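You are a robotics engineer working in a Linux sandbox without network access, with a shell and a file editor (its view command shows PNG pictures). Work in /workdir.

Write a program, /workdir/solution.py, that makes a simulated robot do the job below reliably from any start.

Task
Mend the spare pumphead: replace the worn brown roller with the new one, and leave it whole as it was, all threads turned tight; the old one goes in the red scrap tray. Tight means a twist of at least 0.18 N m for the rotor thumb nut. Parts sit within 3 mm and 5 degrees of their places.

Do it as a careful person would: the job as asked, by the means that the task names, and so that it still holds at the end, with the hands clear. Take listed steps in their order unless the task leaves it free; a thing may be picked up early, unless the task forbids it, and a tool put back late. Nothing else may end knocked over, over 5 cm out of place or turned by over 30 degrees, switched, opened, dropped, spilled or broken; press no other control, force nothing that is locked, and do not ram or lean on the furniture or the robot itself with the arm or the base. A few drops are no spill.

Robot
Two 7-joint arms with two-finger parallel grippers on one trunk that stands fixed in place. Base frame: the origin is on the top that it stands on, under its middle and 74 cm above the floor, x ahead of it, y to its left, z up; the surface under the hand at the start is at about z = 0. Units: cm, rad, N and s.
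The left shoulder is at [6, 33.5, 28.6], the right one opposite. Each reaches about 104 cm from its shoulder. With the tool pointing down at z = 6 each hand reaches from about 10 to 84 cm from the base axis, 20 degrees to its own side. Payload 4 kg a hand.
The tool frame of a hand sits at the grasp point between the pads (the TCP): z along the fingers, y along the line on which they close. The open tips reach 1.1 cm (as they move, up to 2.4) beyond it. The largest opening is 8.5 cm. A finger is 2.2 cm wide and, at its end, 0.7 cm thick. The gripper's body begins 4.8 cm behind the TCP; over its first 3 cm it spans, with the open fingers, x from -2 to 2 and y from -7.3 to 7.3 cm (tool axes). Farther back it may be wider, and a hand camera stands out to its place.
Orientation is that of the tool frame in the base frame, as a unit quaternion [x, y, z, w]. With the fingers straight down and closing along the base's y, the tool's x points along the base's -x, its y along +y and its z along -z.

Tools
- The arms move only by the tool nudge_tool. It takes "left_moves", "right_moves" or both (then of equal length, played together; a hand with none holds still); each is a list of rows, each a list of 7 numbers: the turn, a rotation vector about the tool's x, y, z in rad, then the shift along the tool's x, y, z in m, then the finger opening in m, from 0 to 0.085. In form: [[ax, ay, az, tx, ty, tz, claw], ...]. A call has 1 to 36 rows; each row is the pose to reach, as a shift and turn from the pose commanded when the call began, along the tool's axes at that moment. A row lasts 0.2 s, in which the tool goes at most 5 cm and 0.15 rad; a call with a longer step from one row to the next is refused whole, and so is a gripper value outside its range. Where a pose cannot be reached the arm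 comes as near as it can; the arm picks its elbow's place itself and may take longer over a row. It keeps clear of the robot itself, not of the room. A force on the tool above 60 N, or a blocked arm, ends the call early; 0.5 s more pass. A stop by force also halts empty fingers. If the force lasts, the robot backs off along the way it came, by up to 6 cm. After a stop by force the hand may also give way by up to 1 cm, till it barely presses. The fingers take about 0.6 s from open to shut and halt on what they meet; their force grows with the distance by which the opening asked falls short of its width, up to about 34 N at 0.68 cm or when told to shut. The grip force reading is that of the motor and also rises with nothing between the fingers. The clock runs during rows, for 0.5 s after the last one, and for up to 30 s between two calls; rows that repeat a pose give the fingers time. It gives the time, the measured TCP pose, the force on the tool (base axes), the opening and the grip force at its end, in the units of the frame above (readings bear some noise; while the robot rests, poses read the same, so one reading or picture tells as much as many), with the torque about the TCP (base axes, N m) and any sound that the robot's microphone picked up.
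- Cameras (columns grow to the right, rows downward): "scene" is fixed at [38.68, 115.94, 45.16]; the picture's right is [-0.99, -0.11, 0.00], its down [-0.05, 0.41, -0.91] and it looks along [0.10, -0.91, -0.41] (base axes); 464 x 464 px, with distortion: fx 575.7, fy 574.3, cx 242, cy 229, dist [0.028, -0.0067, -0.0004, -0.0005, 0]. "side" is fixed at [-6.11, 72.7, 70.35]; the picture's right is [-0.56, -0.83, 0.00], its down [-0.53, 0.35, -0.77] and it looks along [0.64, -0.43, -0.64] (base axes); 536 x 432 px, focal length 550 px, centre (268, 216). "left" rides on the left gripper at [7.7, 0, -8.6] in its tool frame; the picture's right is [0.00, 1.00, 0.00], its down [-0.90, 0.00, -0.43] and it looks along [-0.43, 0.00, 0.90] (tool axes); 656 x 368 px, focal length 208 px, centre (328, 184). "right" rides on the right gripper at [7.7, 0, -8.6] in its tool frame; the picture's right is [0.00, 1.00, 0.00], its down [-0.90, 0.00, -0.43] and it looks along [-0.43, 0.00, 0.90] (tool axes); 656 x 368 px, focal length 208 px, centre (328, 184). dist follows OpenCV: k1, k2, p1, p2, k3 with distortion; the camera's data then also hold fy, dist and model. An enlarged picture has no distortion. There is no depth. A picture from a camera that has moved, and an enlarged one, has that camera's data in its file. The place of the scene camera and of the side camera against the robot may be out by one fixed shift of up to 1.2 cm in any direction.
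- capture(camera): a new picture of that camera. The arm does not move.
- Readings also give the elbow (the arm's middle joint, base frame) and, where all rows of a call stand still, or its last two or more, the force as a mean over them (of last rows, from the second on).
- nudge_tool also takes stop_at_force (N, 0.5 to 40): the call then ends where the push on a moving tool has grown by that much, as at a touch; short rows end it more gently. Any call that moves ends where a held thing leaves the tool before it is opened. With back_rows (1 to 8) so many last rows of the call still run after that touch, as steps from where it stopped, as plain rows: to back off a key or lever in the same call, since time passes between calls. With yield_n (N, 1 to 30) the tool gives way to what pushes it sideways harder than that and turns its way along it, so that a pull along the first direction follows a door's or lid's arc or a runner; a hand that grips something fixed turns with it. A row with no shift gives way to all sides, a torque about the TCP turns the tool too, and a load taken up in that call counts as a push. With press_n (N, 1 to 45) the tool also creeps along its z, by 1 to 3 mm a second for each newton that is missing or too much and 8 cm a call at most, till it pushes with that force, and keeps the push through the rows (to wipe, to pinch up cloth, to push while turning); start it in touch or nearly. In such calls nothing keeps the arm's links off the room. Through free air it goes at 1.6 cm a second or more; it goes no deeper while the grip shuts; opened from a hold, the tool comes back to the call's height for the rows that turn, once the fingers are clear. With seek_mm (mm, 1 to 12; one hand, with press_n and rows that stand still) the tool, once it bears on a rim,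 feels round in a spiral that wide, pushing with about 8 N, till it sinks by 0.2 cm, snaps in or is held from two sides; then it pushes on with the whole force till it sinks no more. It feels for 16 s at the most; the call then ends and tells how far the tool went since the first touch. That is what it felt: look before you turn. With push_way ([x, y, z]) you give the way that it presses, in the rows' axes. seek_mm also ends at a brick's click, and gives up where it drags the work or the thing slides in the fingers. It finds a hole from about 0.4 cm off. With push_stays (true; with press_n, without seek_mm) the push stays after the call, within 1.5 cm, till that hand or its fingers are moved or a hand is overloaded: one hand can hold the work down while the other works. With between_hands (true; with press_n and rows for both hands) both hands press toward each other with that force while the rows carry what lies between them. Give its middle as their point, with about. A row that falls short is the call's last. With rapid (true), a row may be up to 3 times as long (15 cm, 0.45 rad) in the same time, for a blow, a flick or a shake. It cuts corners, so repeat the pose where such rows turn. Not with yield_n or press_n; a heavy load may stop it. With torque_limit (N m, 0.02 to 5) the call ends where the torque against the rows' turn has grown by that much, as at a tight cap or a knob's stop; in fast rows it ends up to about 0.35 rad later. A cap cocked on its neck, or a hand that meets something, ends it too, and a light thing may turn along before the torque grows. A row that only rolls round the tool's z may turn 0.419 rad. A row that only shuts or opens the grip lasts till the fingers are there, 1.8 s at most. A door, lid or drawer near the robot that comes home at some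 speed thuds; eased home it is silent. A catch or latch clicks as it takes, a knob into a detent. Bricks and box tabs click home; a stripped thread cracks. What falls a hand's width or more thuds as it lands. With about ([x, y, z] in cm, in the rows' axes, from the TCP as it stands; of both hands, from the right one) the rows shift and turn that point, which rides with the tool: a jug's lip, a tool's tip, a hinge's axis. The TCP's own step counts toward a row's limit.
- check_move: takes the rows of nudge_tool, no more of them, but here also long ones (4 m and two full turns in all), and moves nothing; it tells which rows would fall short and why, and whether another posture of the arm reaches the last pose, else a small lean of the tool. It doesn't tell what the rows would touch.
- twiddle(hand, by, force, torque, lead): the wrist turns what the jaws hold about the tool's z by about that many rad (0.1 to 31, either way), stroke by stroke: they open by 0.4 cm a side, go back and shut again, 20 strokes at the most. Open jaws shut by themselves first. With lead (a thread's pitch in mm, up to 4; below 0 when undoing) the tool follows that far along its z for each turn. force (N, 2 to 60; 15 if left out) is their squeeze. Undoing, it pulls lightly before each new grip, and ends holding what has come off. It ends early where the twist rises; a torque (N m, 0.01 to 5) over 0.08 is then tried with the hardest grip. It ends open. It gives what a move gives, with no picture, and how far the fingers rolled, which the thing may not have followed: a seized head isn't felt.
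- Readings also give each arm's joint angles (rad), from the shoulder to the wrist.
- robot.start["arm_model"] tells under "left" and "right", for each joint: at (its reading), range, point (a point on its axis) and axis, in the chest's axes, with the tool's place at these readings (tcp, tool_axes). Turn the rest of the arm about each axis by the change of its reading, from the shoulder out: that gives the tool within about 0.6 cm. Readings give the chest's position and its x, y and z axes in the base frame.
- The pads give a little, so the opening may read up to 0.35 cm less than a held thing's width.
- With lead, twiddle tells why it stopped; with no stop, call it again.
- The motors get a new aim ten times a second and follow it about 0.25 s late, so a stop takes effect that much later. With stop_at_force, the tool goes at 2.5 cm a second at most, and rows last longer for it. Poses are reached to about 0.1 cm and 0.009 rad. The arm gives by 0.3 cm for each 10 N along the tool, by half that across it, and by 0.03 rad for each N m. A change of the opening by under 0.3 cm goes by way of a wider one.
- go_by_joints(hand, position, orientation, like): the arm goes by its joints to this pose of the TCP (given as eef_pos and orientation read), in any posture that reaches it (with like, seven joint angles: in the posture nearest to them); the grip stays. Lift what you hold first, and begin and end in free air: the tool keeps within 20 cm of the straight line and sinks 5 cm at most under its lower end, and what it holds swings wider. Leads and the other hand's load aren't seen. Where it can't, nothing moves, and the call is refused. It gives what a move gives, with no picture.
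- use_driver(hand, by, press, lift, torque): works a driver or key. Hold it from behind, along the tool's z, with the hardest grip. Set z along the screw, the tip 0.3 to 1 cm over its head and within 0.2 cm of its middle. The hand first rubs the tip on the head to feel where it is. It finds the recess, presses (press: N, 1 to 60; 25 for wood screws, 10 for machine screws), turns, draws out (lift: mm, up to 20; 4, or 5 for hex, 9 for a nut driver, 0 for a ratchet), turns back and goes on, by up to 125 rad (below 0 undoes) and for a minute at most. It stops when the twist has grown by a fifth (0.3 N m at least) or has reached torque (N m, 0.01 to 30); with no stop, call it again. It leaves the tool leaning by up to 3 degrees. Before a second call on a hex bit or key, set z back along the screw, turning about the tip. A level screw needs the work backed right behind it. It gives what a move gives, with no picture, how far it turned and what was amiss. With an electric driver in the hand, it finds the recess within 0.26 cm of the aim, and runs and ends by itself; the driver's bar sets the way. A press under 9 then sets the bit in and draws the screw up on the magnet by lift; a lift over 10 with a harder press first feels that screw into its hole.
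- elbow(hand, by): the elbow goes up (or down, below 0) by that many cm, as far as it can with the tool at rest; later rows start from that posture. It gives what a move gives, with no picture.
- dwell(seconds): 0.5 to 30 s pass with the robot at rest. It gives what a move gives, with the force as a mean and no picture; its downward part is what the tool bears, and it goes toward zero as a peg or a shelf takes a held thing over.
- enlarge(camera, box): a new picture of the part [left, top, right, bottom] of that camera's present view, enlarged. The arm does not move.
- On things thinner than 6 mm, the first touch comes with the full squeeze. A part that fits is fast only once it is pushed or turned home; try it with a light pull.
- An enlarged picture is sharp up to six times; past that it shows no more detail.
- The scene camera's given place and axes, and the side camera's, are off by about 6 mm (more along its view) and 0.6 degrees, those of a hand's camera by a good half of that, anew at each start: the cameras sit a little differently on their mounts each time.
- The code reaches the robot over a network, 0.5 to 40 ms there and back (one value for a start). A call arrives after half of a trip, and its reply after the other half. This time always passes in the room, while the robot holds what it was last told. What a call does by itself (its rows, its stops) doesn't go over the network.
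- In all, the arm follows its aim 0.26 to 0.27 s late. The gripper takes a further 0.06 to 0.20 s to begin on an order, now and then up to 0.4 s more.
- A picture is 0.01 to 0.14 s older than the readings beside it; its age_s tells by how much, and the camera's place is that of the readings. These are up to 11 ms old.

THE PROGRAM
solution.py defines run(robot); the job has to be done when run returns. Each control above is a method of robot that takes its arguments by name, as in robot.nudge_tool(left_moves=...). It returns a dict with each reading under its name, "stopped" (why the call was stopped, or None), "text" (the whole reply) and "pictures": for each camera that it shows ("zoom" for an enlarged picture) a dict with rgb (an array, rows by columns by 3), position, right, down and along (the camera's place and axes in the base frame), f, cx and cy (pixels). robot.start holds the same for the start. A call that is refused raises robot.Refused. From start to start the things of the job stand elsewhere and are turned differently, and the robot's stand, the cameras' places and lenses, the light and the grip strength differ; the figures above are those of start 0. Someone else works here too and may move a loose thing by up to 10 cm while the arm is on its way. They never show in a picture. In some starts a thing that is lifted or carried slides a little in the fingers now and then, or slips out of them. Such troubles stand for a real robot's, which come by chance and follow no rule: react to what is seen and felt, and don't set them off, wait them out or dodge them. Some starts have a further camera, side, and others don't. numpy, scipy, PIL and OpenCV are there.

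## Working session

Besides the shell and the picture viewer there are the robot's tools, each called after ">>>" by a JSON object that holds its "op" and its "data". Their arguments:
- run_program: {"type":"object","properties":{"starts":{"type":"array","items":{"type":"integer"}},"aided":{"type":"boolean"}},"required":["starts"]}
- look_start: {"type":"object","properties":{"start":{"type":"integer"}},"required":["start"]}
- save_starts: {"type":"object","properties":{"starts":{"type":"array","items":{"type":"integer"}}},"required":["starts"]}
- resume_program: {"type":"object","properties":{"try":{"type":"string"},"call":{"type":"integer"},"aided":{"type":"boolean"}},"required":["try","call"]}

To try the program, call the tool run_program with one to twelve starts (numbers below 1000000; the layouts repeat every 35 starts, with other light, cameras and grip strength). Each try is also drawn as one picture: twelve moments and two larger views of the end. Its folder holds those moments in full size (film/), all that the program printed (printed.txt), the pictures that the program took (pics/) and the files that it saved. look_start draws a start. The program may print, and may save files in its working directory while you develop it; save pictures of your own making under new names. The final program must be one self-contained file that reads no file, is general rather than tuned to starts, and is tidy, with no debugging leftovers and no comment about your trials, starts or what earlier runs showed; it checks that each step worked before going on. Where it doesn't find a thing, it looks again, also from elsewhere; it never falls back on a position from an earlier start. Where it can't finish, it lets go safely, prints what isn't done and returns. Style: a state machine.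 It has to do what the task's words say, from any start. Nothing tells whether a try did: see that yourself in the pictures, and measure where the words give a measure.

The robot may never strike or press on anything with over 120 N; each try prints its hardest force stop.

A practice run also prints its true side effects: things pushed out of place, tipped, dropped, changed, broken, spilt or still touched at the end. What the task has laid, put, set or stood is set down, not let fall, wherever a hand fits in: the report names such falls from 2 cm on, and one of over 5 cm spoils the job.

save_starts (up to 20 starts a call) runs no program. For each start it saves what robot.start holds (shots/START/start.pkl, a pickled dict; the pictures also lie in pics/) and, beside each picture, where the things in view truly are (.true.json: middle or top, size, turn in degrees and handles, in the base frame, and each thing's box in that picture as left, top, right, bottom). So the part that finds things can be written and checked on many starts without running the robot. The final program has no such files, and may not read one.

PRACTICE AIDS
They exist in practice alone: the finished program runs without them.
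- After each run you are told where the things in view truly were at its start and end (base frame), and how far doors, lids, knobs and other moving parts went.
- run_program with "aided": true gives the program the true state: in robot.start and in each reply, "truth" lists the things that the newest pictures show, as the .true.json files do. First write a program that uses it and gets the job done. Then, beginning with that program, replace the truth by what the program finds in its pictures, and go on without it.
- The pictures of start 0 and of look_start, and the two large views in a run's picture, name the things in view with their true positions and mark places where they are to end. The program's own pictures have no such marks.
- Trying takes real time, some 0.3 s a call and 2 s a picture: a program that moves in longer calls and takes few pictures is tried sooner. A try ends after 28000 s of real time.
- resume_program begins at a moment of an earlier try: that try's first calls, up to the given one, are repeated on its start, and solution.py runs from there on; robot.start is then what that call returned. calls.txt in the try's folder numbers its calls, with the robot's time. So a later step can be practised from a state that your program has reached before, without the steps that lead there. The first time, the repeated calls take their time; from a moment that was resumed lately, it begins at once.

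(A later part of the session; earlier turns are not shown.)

View /workdir/view/a.png

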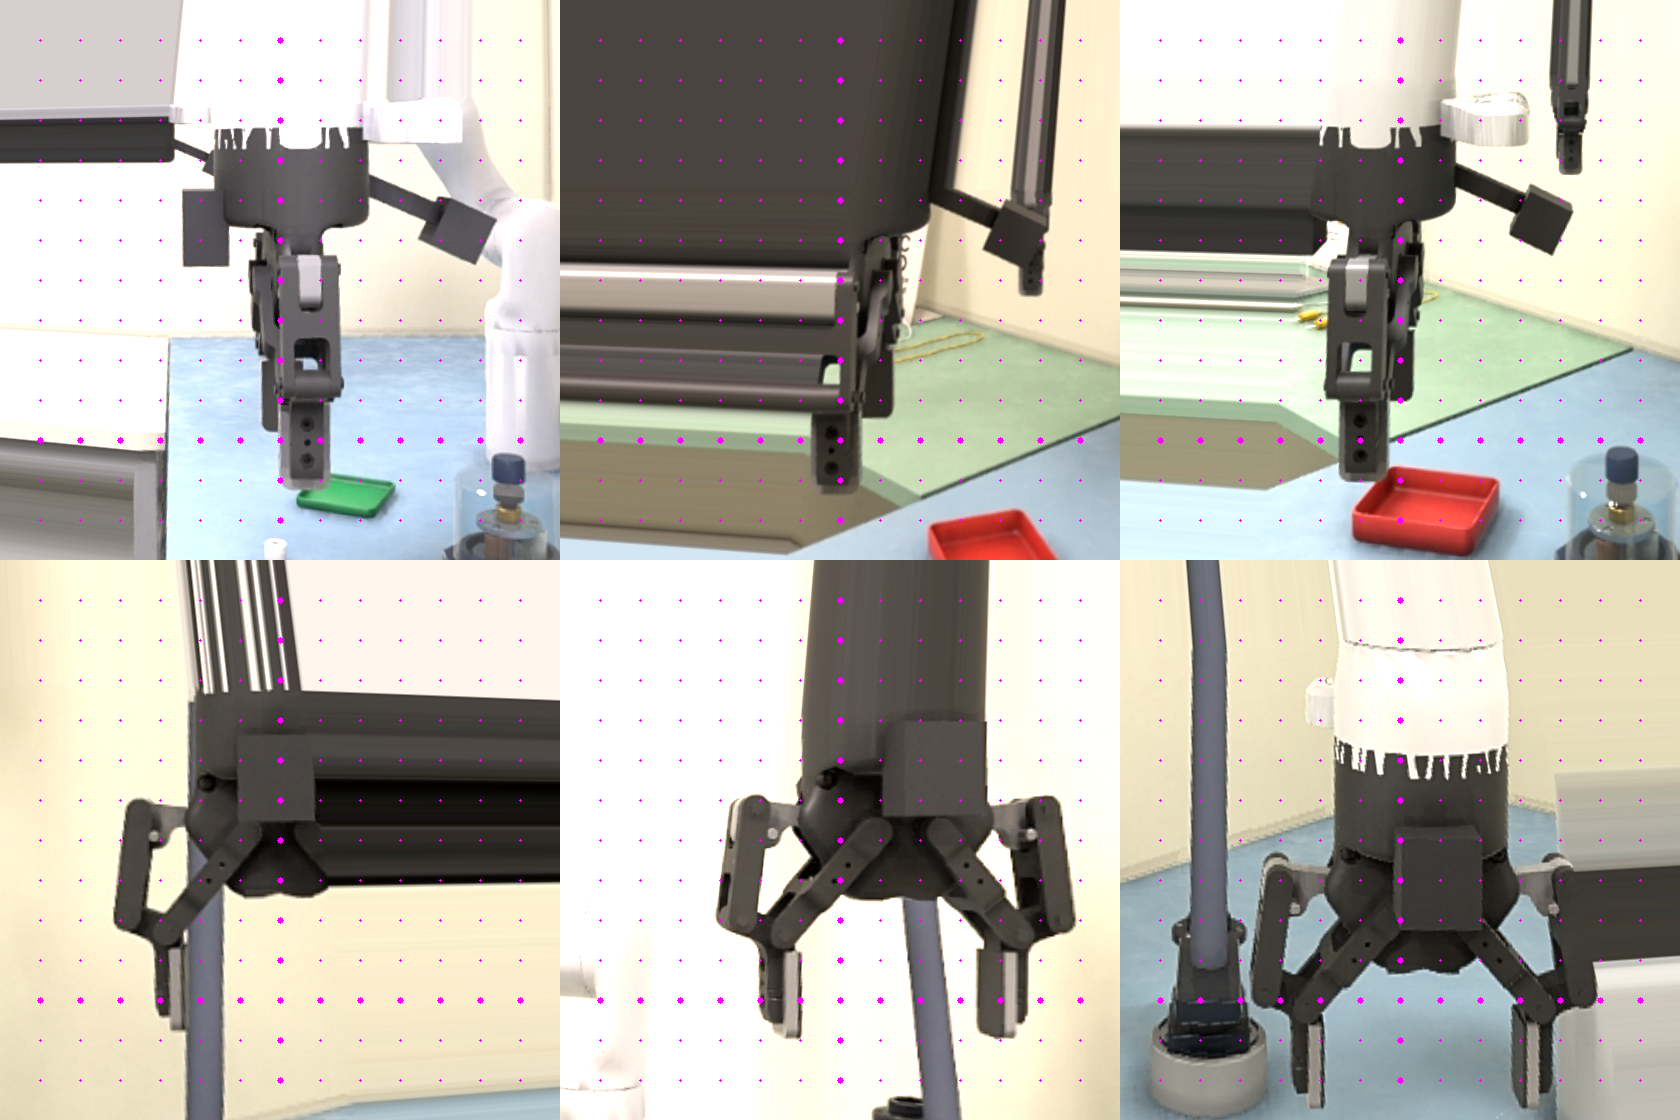

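```bash
cd /workdir; for r in 004 005 006 010; do echo "=== $r"; sed -n '/^def run/,$p' runs/${r}_start0/solution.py | cut -c1-220; echo '--'; grep -v truth runs/${r}_start0/printed.txt | cut -c1-420 | tail -22; done
```

```text
=== 004
def run(robot):
    a = Arm(robot, 'left')
    P = np.array([43.0, 36.7, 0])
    def err(tag, p, R):
        print(tag, a.last['time'], 'err', np.round(a.p-p, 2), np.round(Rot.from_matrix(a.R@R.T).as_rotvec(), 4))
    def prec(p, R, n=4, **kw):
        a.move(p, R, **kw); err('move', p, R)
        a.last = robot.dwell(seconds=1); err('dwell', p, R)
        for k in range(n):
            a.move(p, R); err('corr', p, R)
    R0 = down(0)
    prec(P+[0,0,20], R0, w=4.0)
    prec(P+[0,0,14], R0)
    prec(P+[0,0,12], R0, step=0.3)
    for k in range(4):
        a.last = robot.nudge_tool(left_moves=[[0,0,0,0.0005,0,0,0.04]]); err('x.5', P+[0,0,12], R0)
    for k in range(4):
        a.last = robot.nudge_tool(left_moves=[[0,0,0,0,0.0005,0,0.04]]); err('y.5', P+[0,0,12], R0)
    for k in range(4):
        a.last = robot.nudge_tool(left_moves=[[0,0,0,0,0,-0.005,0.04]]); err('up5', P+[0,0,12], R0)
    for k in range(4):
        a.last = robot.nudge_tool(left_moves=[[0,0,0,0,0,0.005,0.04]]); err('dn5', P+[0,0,12], R0)
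    prec(P+[0,0,10.4], R0, n=2, step=0.4)
    a.zoom(P+[0,0,9], 4, 'n1')
    a.zoom(P+[0,0,9], 5, 'n1s', 'scene')
    for k in range(6):
        a.last = robot.twiddle(hand='left', by=-6.28, lead=-1.5); a.show('tw'); print(extra(a.last))
        r = robot.capture(camera='left'); tr(r, 'nut', 'pumphead')
        if a.last['left_gripper_force'] > 5: break
    a.zoom(P+[0,0,9], 5, 'n2s', 'scene')
    a.zoom(a.p+[0,0,-1], 4, 'n2')
--
up5 45.6 err [-0.32  0.19  1.95] [ 0.006 -0.002 -0.004]
dn5 46.4 err [-0.36  0.29  1.52] [ 0.006  0.    -0.004]
dn5 47.1 err [-0.32  0.23  0.96] [ 0.006 -0.002 -0.004]
dn5 47.9 err [-0.3   0.21  0.46] [ 0.006 -0.002 -0.004]
dn5 48.6 err [-0.29  0.24  0.  ] [ 0.006  0.    -0.004]
move 50.2 err [-0.07 -0.11 -0.2 ] [ 0.006  0.    -0.004]
dwell 51.7 err [-0.05 -0.12 -0.17] [ 0.006 -0.002 -0.004]
corr 52.5 err [0.06 0.11 0.  ] [-0.004 -0.002  0.004]
corr 53.2 err [-0.04 -0.02 -0.01] [-0.004 -0.002  0.004]
zoom n1 [260, 161, 395, 296] {'position': array([35.26, 36.64, 18.95]), 'right': array([-0.0048,  1.    , -0.0034]), 'down': array([0.9017, 0.0058, 0.4323]), 'along': array([ 0.4323, -0.001 , -0.9017]), 'f': 567.5, 'cx': 329.4, 'cy': 62.7, 'age_s': 0.016, 'rgb': (368, 656, 3)}
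Traceback (most recent call last):
  File "solution.py", line 75, in run
    a.zoom(P+[0,0,9], 5, 'n1s', 'scene')
    ~~~~~~^^^^^^^^^^^^^^^^^^^^^^^^^^^^^^
  File "solution.py", line 33, in zoom
    else: c = s.r.start['pictures'][cam]
              ~~~~~~~~~~~~~~~~~~~~~^^^^^
KeyError: 'scene'
=== 005
def run(robot):
    a = Arm(robot, 'left')
    P = np.array([43.0, 36.7, 0])
    a.zoom(P+[0,0,9], 5, 'n1s', 'scene')
    for k in range(6):
        a.last = robot.twiddle(hand='left', by=-6.28, lead=-1.5); a.show('tw'); print(extra(a.last))
        r = robot.capture(camera='left'); tr(r, 'nut', 'pumphead')
        if a.last['left_gripper_force'] > 5: break
    a.zoom(P+[0,0,9], 5, 'n2s', 'scene')
    a.zoom(a.p+[0,0,-1], 4, 'n2')
--
tw t 90.0 p [42.9, 36.71, 10.54] q [0.003, 1.0, 0.0, 0.002] F [0.0, 0.1, -0.3] T [-0.03, 0.0, 0.01] w 3.84 gf 0.0 j7 -2.527 stop None
['fingers rolled: -6.283', 'strokes: 3']
tw t 126.5 p [43.04, 36.71, 10.63] q [0.006, 1.0, 0.003, 0.0] F [-0.5, -0.2, -0.8] T [0.05, -0.04, -0.02] w 3.84 gf 0.1 j7 -2.468 stop None
['fingers rolled: -6.283', 'strokes: 3']
tw t 163.1 p [43.13, 36.72, 10.72] q [0.008, 1.0, 0.0, -0.003] F [-0.2, -0.1, -0.1] T [0.0, -0.02, 0.02] w 3.84 gf 0.0 j7 -2.429 stop None
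['fingers rolled: -6.283', 'strokes: 3']
tw t 199.3 p [42.98, 36.74, 10.81] q [0.011, 1.0, -0.004, 0.001] F [-0.4, -0.3, -0.1] T [0.02, 0.0, 0.02] w 3.84 gf 0.1 j7 -2.391 stop None
['fingers rolled: -6.283', 'strokes: 3']
tw t 236.9 p [43.1, 36.71, 10.99] q [0.018, 1.0, -0.002, 0.005] F [-0.8, -0.1, 0.6] T [0.01, 0.03, 0.02] w 3.84 gf 0.0 j7 -2.374 stop None
['fingers rolled: -6.283', 'strokes: 3']
tw t 273.5 p [43.04, 36.72, 11.05] q [0.023, 1.0, 0.001, 0.011] F [-0.8, 0.1, -0.7] T [0.01, -0.04, 0.03] w 3.84 gf 0.1 j7 -2.363 stop None
['fingers rolled: -6.283', 'strokes: 3']
=== 006
def run(robot):
    a = Arm(robot, 'left'); a.open = 3.84
    P = np.array([43.0, 36.7, 0]); R0 = down(0)
    a.move(P+[0,0,11.0], R0); a.move(P+[0,0,11.0], R0); a.show('re')
    t = time.time()
    a.last = robot.twiddle(hand='left', by=-20, lead=-1.0); a.show('tw'); print(extra(a.last), time.time()-t)
    r = robot.capture(camera='left'); tr(r, 'nut', 'pumphead')
    a.zoom(P+[0,0,9], 5, 'n2s', 'scene')
    a.zoom(a.p+[0,0,-1], 4, 'n2')
    if a.last['left_gripper_force'] < 5: return
    a.open = 0
    a.move(a.p+[0,0,3], step=0.5); a.show('lift')
    a.zoom(P+[0,0,9], 5, 'n3s', 'scene')
    a.zoom(a.p+[0,0,-1], 4, 'n3')
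    r = robot.capture(camera='left'); tr(r, 'nut', 'pumphead')
--
re t 274.6 p [42.95, 36.69, 11.03] q [-0.003, 1.0, -0.001, 0.001] F [0.2, -0.8, -0.2] T [-0.01, -0.01, 0.02] w 3.82 gf 0.0 j7 -2.407 stop None
tw t 293.5 p [43.02, 36.74, 11.6] q [-0.258, 0.966, 0.003, 0.0] F [0.7, 0.0, 0.0] T [0.01, -0.02, 0.0] w 2.58 gf 33.8 j7 -2.836 stop it has come off its thread and is still held
['fingers rolled: -3.665', 'strokes: 2', 'stopped: it has come off its thread and is still held'] 44.004952907562256
lift t 295.8 p [42.97, 36.64, 14.75] q [-0.258, 0.966, 0.002, 0.0] F [0.5, 0.0, 0.0] T [0.01, -0.01, 0.05] w 2.58 gf 33.4 j7 -2.855 stop None
=== 010
def run(robot):
    a = Arm(robot, 'left'); a.open = 0
    P = np.array([43.0, 36.7, 0]); R0 = down(0)
    def go(p, R=R0, **kw):
        a.move(p, R, **kw); a.move(p, a.R); 
    def put(Q, z, w, name):
        a.move([*a.p[:2], 15], a.R); a.move([Q[0], Q[1], 15], R0); go([Q[0], Q[1], z+0.8])
        a.move([Q[0], Q[1], z-1], a.R, step=0.1, stop_at_force=3); a.show('touch '+name)
        a.move(w=w, hold=1); a.move(a.p+[0,0,4], step=1)
        a.move([Q[0], Q[1], 15], R0)
    def take(p, w, name, R=R0):
        a.move([p[0], p[1], 15], R, w=w); go([p[0], p[1], p[2]+3.5], R)
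        go(p, a.R, step=0.7)
        a.move(w=0); a.show('grip '+name)
        a.move([p[0], p[1], 15], a.R)
    def insert(p, depth, w, name, R=R0):
        p = np.array(p, float)
        a.move([p[0], p[1], 15], R); go(p+[0,0,depth+0.5], R); a.show('above '+name)
        a.move(p-[0,0,0.4], a.R, step=0.15, stop_at_force=3); a.show('touch '+name)
        for k in range(4):
          if a.p[2] > p[2]+0.25:
            t=time.time()
            a.move(press_n=8, seek_mm=3, hold=3); a.show('seek '+name); print(extra(a.last)[1:], time.time()-t)
        a.zoom(a.p+[0,0,-2], 4, name+'_in')
        a.move(w=w, hold=1); a.move(a.p+[0,0,4], step=1)
        r = robot.capture(camera='left'); tr(r, name, 'pumphead')
        a.move([p[0], p[1], 15], a.R)
    put([61.9,60.6], 4.0, 3.2, 'worn')
    take([36.0,21.8,3.5], 3.6, 'new')
    insert([42.82, 38.8, 7.0], 3.0, 3.0, 'new', down(np.radians(-85)))
    take([29.0, 42.7, 2.1], 7.0, 'disc')
    insert([43.0, 36.7+0.2, 8.05], 2.5, 7.0, 'disc', down(np.radians(2)))
    take([56.9, 29.7, 2.65], 3.6, 'collar')
    insert([43.0-0.2, 36.7, 9.25], 1.9, 3.4, 'collar')
    take([57.2, 36.8, 2.7], 4.0, 'nut')
    a.move(P+[0,0,15], R0); go(P+[0,0,11.8]); a.show('above nut')
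    a.move(P+[0,0,10.3], a.R, step=0.15, stop_at_force=3); a.show('touch nut')
    r = robot.capture(camera='left'); tr(r, 'nut')
    t = time.time()
    a.last = robot.nudge_tool(left_moves=[[0,0,0.3*k,0,0,0,0] for k in range(1,16)], press_n=4, torque_limit=0.15); a.show('turn'); print(extra(a.last), time.time()-t)
    r = robot.capture(camera='left'); tr(r, 'nut')
    a.last = robot.nudge_tool(left_moves=[[0,0,0,0,0,-0.0005*k,0] for k in range(1,9)], stop_at_force=4); a.show('pull'); print(extra(a.last))
    r = robot.capture(camera='left'); tr(r, 'nut')
    for k in range(4):
        t = time.time()
        a.last = robot.twiddle(hand='left', by=31, lead=1.0, torque=0.25); a.show('tw'); print(extra(a.last), time.time()-t)
        r = robot.capture(camera='left'); tr(r, 'nut', 'pumphead')
        if a.last['stopped']: break
    a.zoom(P+[0,0,9], 5, 'n2s', 'scene')
--
seek disc t 440.4 p [43.05, 36.69, 8.06] q [-0.018, 1.0, 0.002, 0.004] F [-0.3, 0.5, 0.2] T [0.04, 0.01, 0.02] w 5.6 gf 33.4 j7 -2.258 stop stopped in row 4 (left hand): it sank and bears again, or is held from two sides; the commanded pose is now the measured one
['the left tool went since the first touch: [0.16, -0.29, -2.49]', 'stopped in row 4 (left hand): it sank and bears again, or is held from two sides; the commanded pose is now the measured one'] 16.530437707901
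grip collar t 451.1 p [56.94, 29.75, 2.7] q [0.002, 1.0, 0.001, 0.001] F [-0.1, -0.3, 0.5] T [0.01, -0.01, 0.02] w 2.2 gf 33.7 j7 -2.613 stop None
above collar t 455.5 p [42.91, 36.55, 11.77] q [-0.003, 1.0, 0.0, -0.003] F [-0.5, -1.0, -0.1] T [-0.05, 0.03, 0.02] w 2.2 gf 33.7 j7 -2.475 stop None
touch collar t 457.1 p [42.79, 36.45, 11.15] q [-0.003, 1.0, 0.0, -0.003] F [0.2, -0.7, 0.6] T [0.05, 0.0, -0.02] w 2.2 gf 33.5 j7 -2.463 stop stopped in row 5 (left hand): the force on the tool changed by as much as was asked; the commanded pose now lies on the row's line, as far along as the tool got
seek collar t 462.6 p [43.03, 36.66, 10.24] q [-0.003, 1.0, 0.003, -0.003] F [0.7, 1.3, 1.0] T [0.02, 0.01, 0.02] w 2.2 gf 33.7 j7 -2.443 stop stopped in row 4 (left hand): it sank and bears again, or is held from two sides; the commanded pose is now the measured one
['the left tool went since the first touch: [0.22, 0.19, -0.9]', 'stopped in row 4 (left hand): it sank and bears again, or is held from two sides; the commanded pose is now the measured one'] 15.89151930809021
seek collar t 465.9 p [43.09, 36.7, 9.27] q [-0.004, 1.0, 0.0, -0.004] F [-1.0, 0.5, 0.9] T [-0.01, -0.02, -0.01] w 2.2 gf 33.8 j7 -2.417 stop stopped in row 4 (left hand): it sank and bears again, or is held from two sides; the commanded pose is now the measured one
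['the left tool went since the first touch: [0.07, 0.04, -0.99]', 'stopped in row 4 (left hand): it sank and bears again, or is held from two sides; the commanded pose is now the measured one'] 8.90463900566101
grip nut t 476.2 p [57.23, 36.86, 2.77] q [0.001, 1.0, -0.003, 0.002] F [-0.5, 0.0, 0.1] T [-0.02, 0.01, -0.01] w 2.59 gf 33.9 j7 -2.47 stop None
above nut t 482.3 p [42.95, 36.75, 11.78] q [0.001, 1.0, 0.0, 0.0] F [-0.6, -0.3, 0.5] T [0.01, 0.01, 0.01] w 2.59 gf 33.8 j7 -2.456 stop None
touch nut t 483.9 p [42.82, 36.68, 11.22] q [0.001, 1.0, 0.0, 0.0] F [-0.2, 0.4, -0.4] T [-0.02, 0.03, -0.02] w 2.59 gf 33.9 j7 -2.443 stop stopped in row 5 (left hand): the force on the tool changed by as much as was asked; the commanded pose now lies on the row's line, as far along as the tool got
turn t 491.3 p [43.03, 36.72, 10.92] q [0.777, -0.629, 0.003, -0.002] F [3.1, 1.8, 3.6] T [0.01, -0.16, 0.02] w 2.59 gf 34.1 j7 1.183 stop None
["left joints allow a turn about the tool's z of: [2.793, -5.411]"] 26.712136268615723
pull t 493.3 p [43.03, 36.72, 10.92] q [0.776, -0.631, 0.003, -0.003] F [3.4, 0.9, -1.0] T [0.0, 0.02, -0.02] w 2.59 gf 33.8 j7 1.183 stop stopped in row 7 (left hand): the force on the tool changed by as much as was asked; the commanded pose now lies on the row's line, as far along as the tool got
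["left joints allow a turn about the tool's z of: [2.793, -5.411]", "stopped in row 7 (left hand): the force on the tool changed by as much as was asked; the commanded pose now lies on the row's line, as far along as the tool got"]
tw t 555.9 p [43.05, 36.76, 10.72] q [0.326, 0.945, -0.007, 0.002] F [-0.7, -0.4, 0.0] T [-0.01, -0.01, -0.02] w 3.82 gf 0.0 j7 3.067 stop None
['fingers rolled: 15.01', 'strokes: 6'] 134.80724358558655
tw t 628.0 p [43.06, 36.74, 10.41] q [0.329, 0.944, -0.003, -0.003] F [0.2, 0.5, 0.2] T [0.01, -0.02, 0.03] w 3.82 gf 0.1 j7 3.063 stop None
['fingers rolled: 15.708', 'strokes: 6'] 173.00711679458618
tw t 654.5 p [43.05, 36.7, 10.32] q [-0.053, 0.999, 0.001, -0.001] F [-0.1, 0.5, 0.9] T [0.03, -0.01, -0.02] w 3.78 gf 0.1 j7 2.431 stop the twist at the wrist rose to the torque asked for
['fingers rolled: 2.443', 'strokes: 3', 'stopped: the twist at the wrist rose to the torque asked for'] 57.52042531967163
```

```bash
cd /workdir; for s in 1 23 20; do echo == $s; grep -v '^check' runs/011_start$s/printed.txt | cut -c1-200 | head -19; done; grep -h '^check' runs/011_start{1,23}/printed.txt | cut -c1-520 | head -12
```

```text
== 1
left 1.8 to [34.  43.7 51. ] err [-0.06  0.08 -0.19] [ 0.002 -0.006  0.   ] j [ 0.55 -0.02  0.91  1.22  0.02  1.93 -2.78] el [6.35, 33.69, 70.62] 
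right 4.3 to [ 25.3 -10.1  51. ] err [-0.05  0.04 -0.03] [ 0.002  0.    -0.   ] j [ 0.86  0.02 -0.01  1.19  0.    1.94  2.27] el [6.74, -32.95, 70.91] 
left 6.8 to [30.5 34.2 27. ] err [-0.04 -0.16  0.1 ] [-0.003  0.002  0.   ] j [ 0.87 -0.18  0.78  2.1   0.14  1.18 -2.19] el [1.98, 38.86, 70.01] 
left 10.4 to [30.5 34.2 27. ] err [-0.04  0.08  0.  ] [ 0.002  0.002 -0.003] j [ 1.42 -0.4   1.08  2.11  0.38  1.26 -0.54] el [4.4, 48.83, 67.55] 
left 14.1 to [30.5 34.2 27. ] err [-0.04  0.05 -0.03] [-0.006 -0.002 -0.001] j [ 1.97 -0.94  0.92  2.11  0.7   1.68  0.75] el [19.88, 63.97, 53.87] 
left 15.3 to [30.5 34.2 17. ] err [-0.09 -0.04  0.06] [ 0.006 -0.001  0.   ] j [ 2.05 -1.03  1.14  2.34  0.91  1.48  0.62] el [23.0, 64.48, 50.75] 
left 19.0 to [30.5 34.2 17. ] err [ 0.05  0.03 -0.02] [0.002 0.002 0.003] j [ 1.81 -0.51  1.48  2.34  0.63  0.96 -0.79] el [12.02, 52.02, 65.89] 
left 20.2 to [30.5 34.2 12.7] err [-0.01  0.02  0.04] [ 0.002  0.004 -0.   ] j [ 1.98 -0.53  1.72  2.41  0.77  0.81 -0.88] el [15.76, 51.64, 65.3] 
left 20.9 to [30.5 34.2 12.7] err [ 0.02 -0.09 -0.03] [ 0.002  0.002 -0.   ] j [ 1.99 -0.53  1.72  2.42  0.77  0.8  -0.89] el [15.62, 51.39, 65.1] 
left 22.2 to [30.5 34.2 12.7] err [-0.02 -0.02 -0.02] [ 0.002 -0.004  0.002] j [ 1.98 -0.52  1.72  2.42  0.77  0.8  -0.89] el [15.36, 51.39, 65.1] 
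left 24.0 to [30.5 34.2 21.5] err [0.12 0.08 0.07] [-0.006 -0.     0.001] j [ 1.65 -0.5   1.27  2.24  0.53  1.12 -0.72] el [8.69, 52.71, 65.7] 
real 41.921364545822144
left 28.5 to [30.5 34.2 12.3] err [-0.03 -0.02  0.71] [-0.004 -0.002 -0.001] j [ 1.96 -0.52  1.7   2.41  0.75  0.81 -0.87] el [15.23, 51.68, 65.59] stopped in row 19 (left hand): the force on the tool
left 29.8 to [30.5 34.2 13. ] err [-0.08  0.02  0.1 ] [-0.     0.006  0.   ] j [ 1.97 -0.52  1.7   2.41  0.75  0.82 -0.87] el [15.11, 51.32, 65.01] 
left 30.7 to [30.5 34.2 20. ] err [-0.03 -0.04  0.11] [ 0.002 -0.004  0.   ] j [ 1.68 -0.48  1.32  2.28  0.55  1.06 -0.73] el [9.01, 52.09, 65.8] 
real 56.675294160842896
== 23
left 2.2 to [30. 51. 51.] err [-0.1  -0.21  0.08] [ 0.002 -0.002  0.   ] j [-0.43  0.    0.22  1.2  -0.    1.94 -2.5 ] el [5.93, 33.45, 70.68] 
right 4.1 to [ 26.2 -10.8  51. ] err [-0.1  -0.03 -0.02] [ 0.004 -0.004 -0.002] j [ 0.78  0.01 -0.05  1.19  0.    1.93  2.31] el [6.71, -32.89, 70.83] 
left 6.6 to [30.7 32.7 27. ] err [0.06 0.26 0.04] [-0.001  0.006 -0.001] j [-0.11 -0.09 -0.1   2.07 -0.01  1.17 -1.97] el [2.19, 33.24, 70.4] 
left 10.2 to [30.7 32.7 27. ] err [ 0.01 -0.03  0.05] [-0.    -0.004 -0.002] j [ 0.04 -0.1   0.03  2.08  0.    1.16  0.  ] el [1.83, 33.87, 70.34] 
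left 13.9 to [30.7 32.7 27. ] err [-0.04 -0.06 -0.07] [-0.002 -0.001  0.004] j [ 0.2  -0.1   0.18  2.09  0.02  1.16  1.97] el [1.63, 34.19, 70.48] 
left 15.1 to [30.7 32.7 17. ] err [-0.11 -0.04  0.01] [-0.001  0.002  0.004] j [ 0.18  0.06  0.19  2.31 -0.02  0.77  2.02] el [8.61, 33.21, 70.54] 
left 18.6 to [30.7 32.7 17. ] err [0.03 0.08 0.03] [0.    0.002 0.002] j [ 0.27  0.06  0.28  2.31 -0.03  0.77  0.04] el [8.66, 32.86, 70.56] 
left 19.8 to [30.7 32.7 12.7] err [-0.04  0.09  0.03] [ 0.     0.002 -0.003] j [ 0.24  0.18  0.27  2.39 -0.09  0.58  0.12] el [13.37, 31.71, 70.14] 
left 20.5 to [30.7 32.7 12.7] err [-0.02 -0.01  0.04] [ 0.     0.    -0.002] j [ 0.25  0.18  0.27  2.39 -0.09  0.58  0.11] el [13.37, 31.71, 70.14] 
left 22.4 to [30.7 32.7 12.7] err [0.09 0.05 0.11] [-0.004  0.002 -0.001] j [ 0.24  0.18  0.27  2.38 -0.09  0.59  0.12] el [13.37, 31.71, 70.14] 
left 24.9 to [30.7 32.7 21.5] err [-0.02  0.01 -0.21] [ 0.     0.002 -0.001] j [ 0.28 -0.03  0.26  2.22  0.01  0.95 -0.  ] el [5.25, 33.79, 70.28] 
real 44.39965867996216
left 29.5 to [30.7 32.7 12.3] err [ 0.01 -0.06  0.33] [-0.    -0.006 -0.   ] j [ 0.23  0.18  0.26  2.4  -0.08  0.57  0.11] el [13.58, 31.7, 69.92] stopped in row 19 (left hand): the force on the tool 
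left 30.7 to [30.7 32.6 12.6] err [0.02 0.02 0.07] [-0.002  0.006 -0.   ] j [ 0.23  0.18  0.26  2.39 -0.09  0.59  0.11] el [13.64, 31.95, 70.13] 
left 31.7 to [30.7 32.7 20. ] err [ 0.05 -0.07  0.06] [ 0.006 -0.002 -0.   ] j [ 0.27 -0.    0.25  2.25  0.01  0.89 -0.01] el [6.15, 33.74, 70.68] 
real 61.529316902160645
== 20
left 1.6 to [33.6 21.2 51. ] err [ 0.02 -0.01  0.02] [-0.002 -0.004  0.   ] j [-0.12  0.03 -0.55  1.18  0.02  1.93  2.72] el [6.91, 33.44, 70.54] 
right 3.4 to [ 35.4 -27.1  51. ] err [-0.12 -0.07  0.07] [ 0.002 -0.006  0.   ] j [-1.01  0.21 -1.55  1.16  0.23  1.96  2.69] el [9.24, -40.0, 69.78] 
left 5.7 to [21.7  2.8 27. ] err [ 0.01 -0.11 -0.06] [ 0.002  0.    -0.   ] j [ 0.36  0.21 -0.86  1.83  0.17  1.18  1.81] el [14.09, 30.35, 70.07] 
left 9.3 to [21.7  2.8 27. ] err [-0.03  0.08  0.02] [-0.001  0.005 -0.002] j [ 0.6   0.16 -0.55  1.84  0.08  1.17 -0.09] el [11.52, 29.94, 69.94] 
left 12.9 to [21.7  2.8 27. ] err [-0.05  0.05  0.  ] [-0.003 -0.004  0.003] j [ 0.8   0.13 -0.32  1.85  0.05  1.16 -2.06] el [10.14, 29.49, 70.32] 
left 14.1 to [21.7  2.8 17. ] err [0.01 0.09 0.03] [0.004 0.002 0.001] j [ 0.84  0.28 -0.31  2.04  0.12  0.84 -2.12] el [14.31, 25.1, 69.35] 
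left 17.7 to [21.7  2.8 17. ] err [-0.01 -0.06 -0.05] [ 0.003  0.001 -0.004] j [ 0.48  0.37 -0.78  2.03  0.34  0.88 -0.36] el [19.39, 26.78, 67.64] 
left 18.8 to [21.7  2.8 12.7] err [-0.1   0.07  0.06] [ 0.002 -0.001 -0.001] j [ 0.55  0.45 -0.71  2.1   0.43  0.74 -0.44] el [21.58, 24.36, 66.94] 
left 19.6 to [21.7  2.8 12.7] err [-0.01  0.03  0.07] [ 0.002 -0.001 -0.   ] j [ 0.55  0.45 -0.71  2.1   0.43  0.74 -0.44] el [21.57, 24.37, 66.66] 
left 21.1 to [21.7  2.8 12.7] err [ 0.08 -0.01  0.03] [ 0.002 -0.001 -0.   ] j [ 0.55  0.45 -0.71  2.1   0.43  0.74 -0.44] el [21.45, 24.26, 66.53] 
left 22.9 to [21.7  2.8 21.5] err [0.01 0.04 0.03] [ 0.002 -0.001 -0.   ] j [ 0.4   0.29 -0.85  1.95  0.26  1.01 -0.28] el [17.12, 29.02, 69.09] 
real 39.89168453216553
left 27.4 to [21.7  2.8 12.3] err [ 0.03 -0.03  0.5 ] [-0.004  0.    -0.   ] j [ 0.54  0.45 -0.72  2.1   0.43  0.74 -0.44] el [21.63, 24.36, 66.94] stopped in row 19 (left hand): the force on the tool
left 28.6 to [21.7  2.8 12.8] err [-0.04 -0.06  0.09] [-0.004  0.     0.   ] j [ 0.54  0.45 -0.72  2.1   0.43  0.74 -0.44] el [21.63, 24.36, 66.94] 
left 29.6 to [21.7  2.8 20. ] err [-0.13 -0.11 -0.03] [ 0.002 -0.004  0.   ] j [ 0.45  0.31 -0.81  1.98  0.28  0.96 -0.3 ] el [17.58, 28.23, 68.95] 
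real 57.09474205970764
check left 0 22 {'stopped': None, 'text': 'left hand would fall short: row 2 (row 2: joint 4 at its end (1 is at the shoulder); short by 4.4 cm and 0.0 rad; no clear posture reaches the last pose from here; it does with the tool turned by [0.209, 0.157, 0.0] rad about the base axes)', 'left hand would fall short': 'row 2 (row 2: joint 4 at its end (1 is at the shoulder); short by 4.4 cm and 0.0 rad; no clear posture reaches the last pose from here; it does with the tool turned by [0.209, 0.157, 0.0] rad about the b
check left 1.5 22 {'stopped': None, 'text': 'left hand would fall short: row 2 (row 2: joint 3, 4 at its end (1 is at the shoulder); short by 4.7 cm and 0.0 rad; no clear posture reaches the last pose from here; it does with the tool turned by [-0.14, 0.227, 0.0] rad about the base axes)', 'left hand would fall short': 'row 2 (row 2: joint 3, 4 at its end (1 is at the shoulder); short by 4.7 cm and 0.0 rad; no clear posture reaches the last pose from here; it does with the tool turned by [-0.14, 0.227, 0.0] rad abo
check left -1.5 22 {'stopped': None, 'text': 'left hand would fall short: row 2 (row 2: joint 4 at its end (1 is at the shoulder); short by 4.3 cm and 0.0 rad; no clear posture reaches the last pose from here; it does with the tool turned by [-0.262, 0.035, 0.0] rad about the base axes)', 'left hand would fall short': 'row 2 (row 2: joint 4 at its end (1 is at the shoulder); short by 4.3 cm and 0.0 rad; no clear posture reaches the last pose from here; it does with the tool turned by [-0.262, 0.035, 0.0] rad about 
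check right 0 80 {'stopped': None, 'text': 'right hand would fall short: row 1, 2 (row 1: the arm would meet the other arm; short by 22.5 cm and 0.611 rad; no clear posture reaches the last pose from here; it does with the tool turned by [0.506, -0.122, 0.0] rad about the base axes)', 'right hand would fall short': 'row 1, 2 (row 1: the arm would meet the other arm; short by 22.5 cm and 0.611 rad; no clear posture reaches the last pose from here; it does with the tool turned by [0.506, -0.122, 0.0] rad about the ba
check right 1.5 80 {'stopped': None, 'text': 'right hand would fall short: row 1, 2 (row 1: the arm would meet the other arm; short by 20.9 cm and 0.087 rad; no clear posture reaches the last pose from here; it does with the tool turned by [0.506, -0.157, 0.0] rad about the base axes)', 'right hand would fall short': 'row 1, 2 (row 1: the arm would meet the other arm; short by 20.9 cm and 0.087 rad; no clear posture reaches the last pose from here; it does with the tool turned by [0.506, -0.157, 0.0] rad about the 
check right -1.5 80 {'stopped': None, 'text': 'right hand would fall short: row 1, 2 (row 1: joint 6, 7 at its end (1 is at the shoulder); short by 27.4 cm and 1.239 rad; no clear posture reaches the last pose from here; it does with the tool turned by [0.524, -0.087, 0.0] rad about the base axes)', 'right hand would fall short': 'row 1, 2 (row 1: joint 6, 7 at its end (1 is at the shoulder); short by 27.4 cm and 1.239 rad; no clear posture reaches the last pose from here; it does with the tool turned by [0.524, -0
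check left 0 13 {'stopped': None, 'text': 'left hand would fall short: row 1, 2 (row 1: joint 4 at its end (1 is at the shoulder); short by 7.7 cm and 0.367 rad; no clear posture reaches the last pose from here; it does with the tool turned by [0.157, 0.506, 0.0] rad about the base axes)', 'left hand would fall short': 'row 1, 2 (row 1: joint 4 at its end (1 is at the shoulder); short by 7.7 cm and 0.367 rad; no clear posture reaches the last pose from here; it does with the tool turned by [0.157, 0.506, 0.0] rad a
check left 1.5 13 {'stopped': None, 'text': 'left hand would fall short: row 1, 2 (row 1: joint 4 at its end (1 is at the shoulder); short by 8.6 cm and 0.157 rad; no clear posture reaches the last pose from here; it does with the tool turned by [0.489, 0.209, 0.0] rad about the base axes)', 'left hand would fall short': 'row 1, 2 (row 1: joint 4 at its end (1 is at the shoulder); short by 8.6 cm and 0.157 rad; no clear posture reaches the last pose from here; it does with the tool turned by [0.489, 0.209, 0.0] rad
check left -1.5 13 {'stopped': None, 'text': 'left hand would fall short: row 1, 2 (row 1: joint 4 at its end (1 is at the shoulder); short by 7.7 cm and 0.855 rad; no clear posture reaches the last pose from here; it does with the tool turned by [0.122, 0.506, 0.0] rad about the base axes)', 'left hand would fall short': 'row 1, 2 (row 1: joint 4 at its end (1 is at the shoulder); short by 7.7 cm and 0.855 rad; no clear posture reaches the last pose from here; it does with the tool turned by [0.122, 0.506, 0.0] ra
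check right 0 55 {'stopped': None, 'text': 'right hand would fall short: row 1, 2 (row 1: the arm would meet the other arm; short by 2.4 cm and 0.087 rad; no clear posture reaches the last pose from here; it does with the tool turned by [0.035, 0.262, 0.0] rad about the base axes)', 'right hand would fall short': 'row 1, 2 (row 1: the arm would meet the other arm; short by 2.4 cm and 0.087 rad; no clear posture reaches the last pose from here; it does with the tool turned by [0.035, 0.262, 0.0] rad about the base a
check right 1.5 55 {'stopped': None, 'text': 'right hand would fall short: row 1, 2 (row 1: the arm would meet the other arm; short by 1.2 cm and 0.0 rad; another posture of the arm reaches the last pose)', 'right hand would fall short': 'row 1, 2 (row 1: the arm would meet the other arm; short by 1.2 cm and 0.0 rad; another posture of the arm reaches the last pose)', 'pictures': {}}
check right -1.5 55 {'stopped': None, 'text': 'right hand would fall short: row 1, 2 (row 1: joint 6, 7 at its end (1 is at the shoulder); short by 12.9 cm and 0.785 rad; another posture of the arm reaches the last pose)', 'right hand would fall short': 'row 1, 2 (row 1: joint 6, 7 at its end (1 is at the shoulder); short by 12.9 cm and 0.785 rad; another posture of the arm reaches the last pose)', 'pictures': {}}
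```

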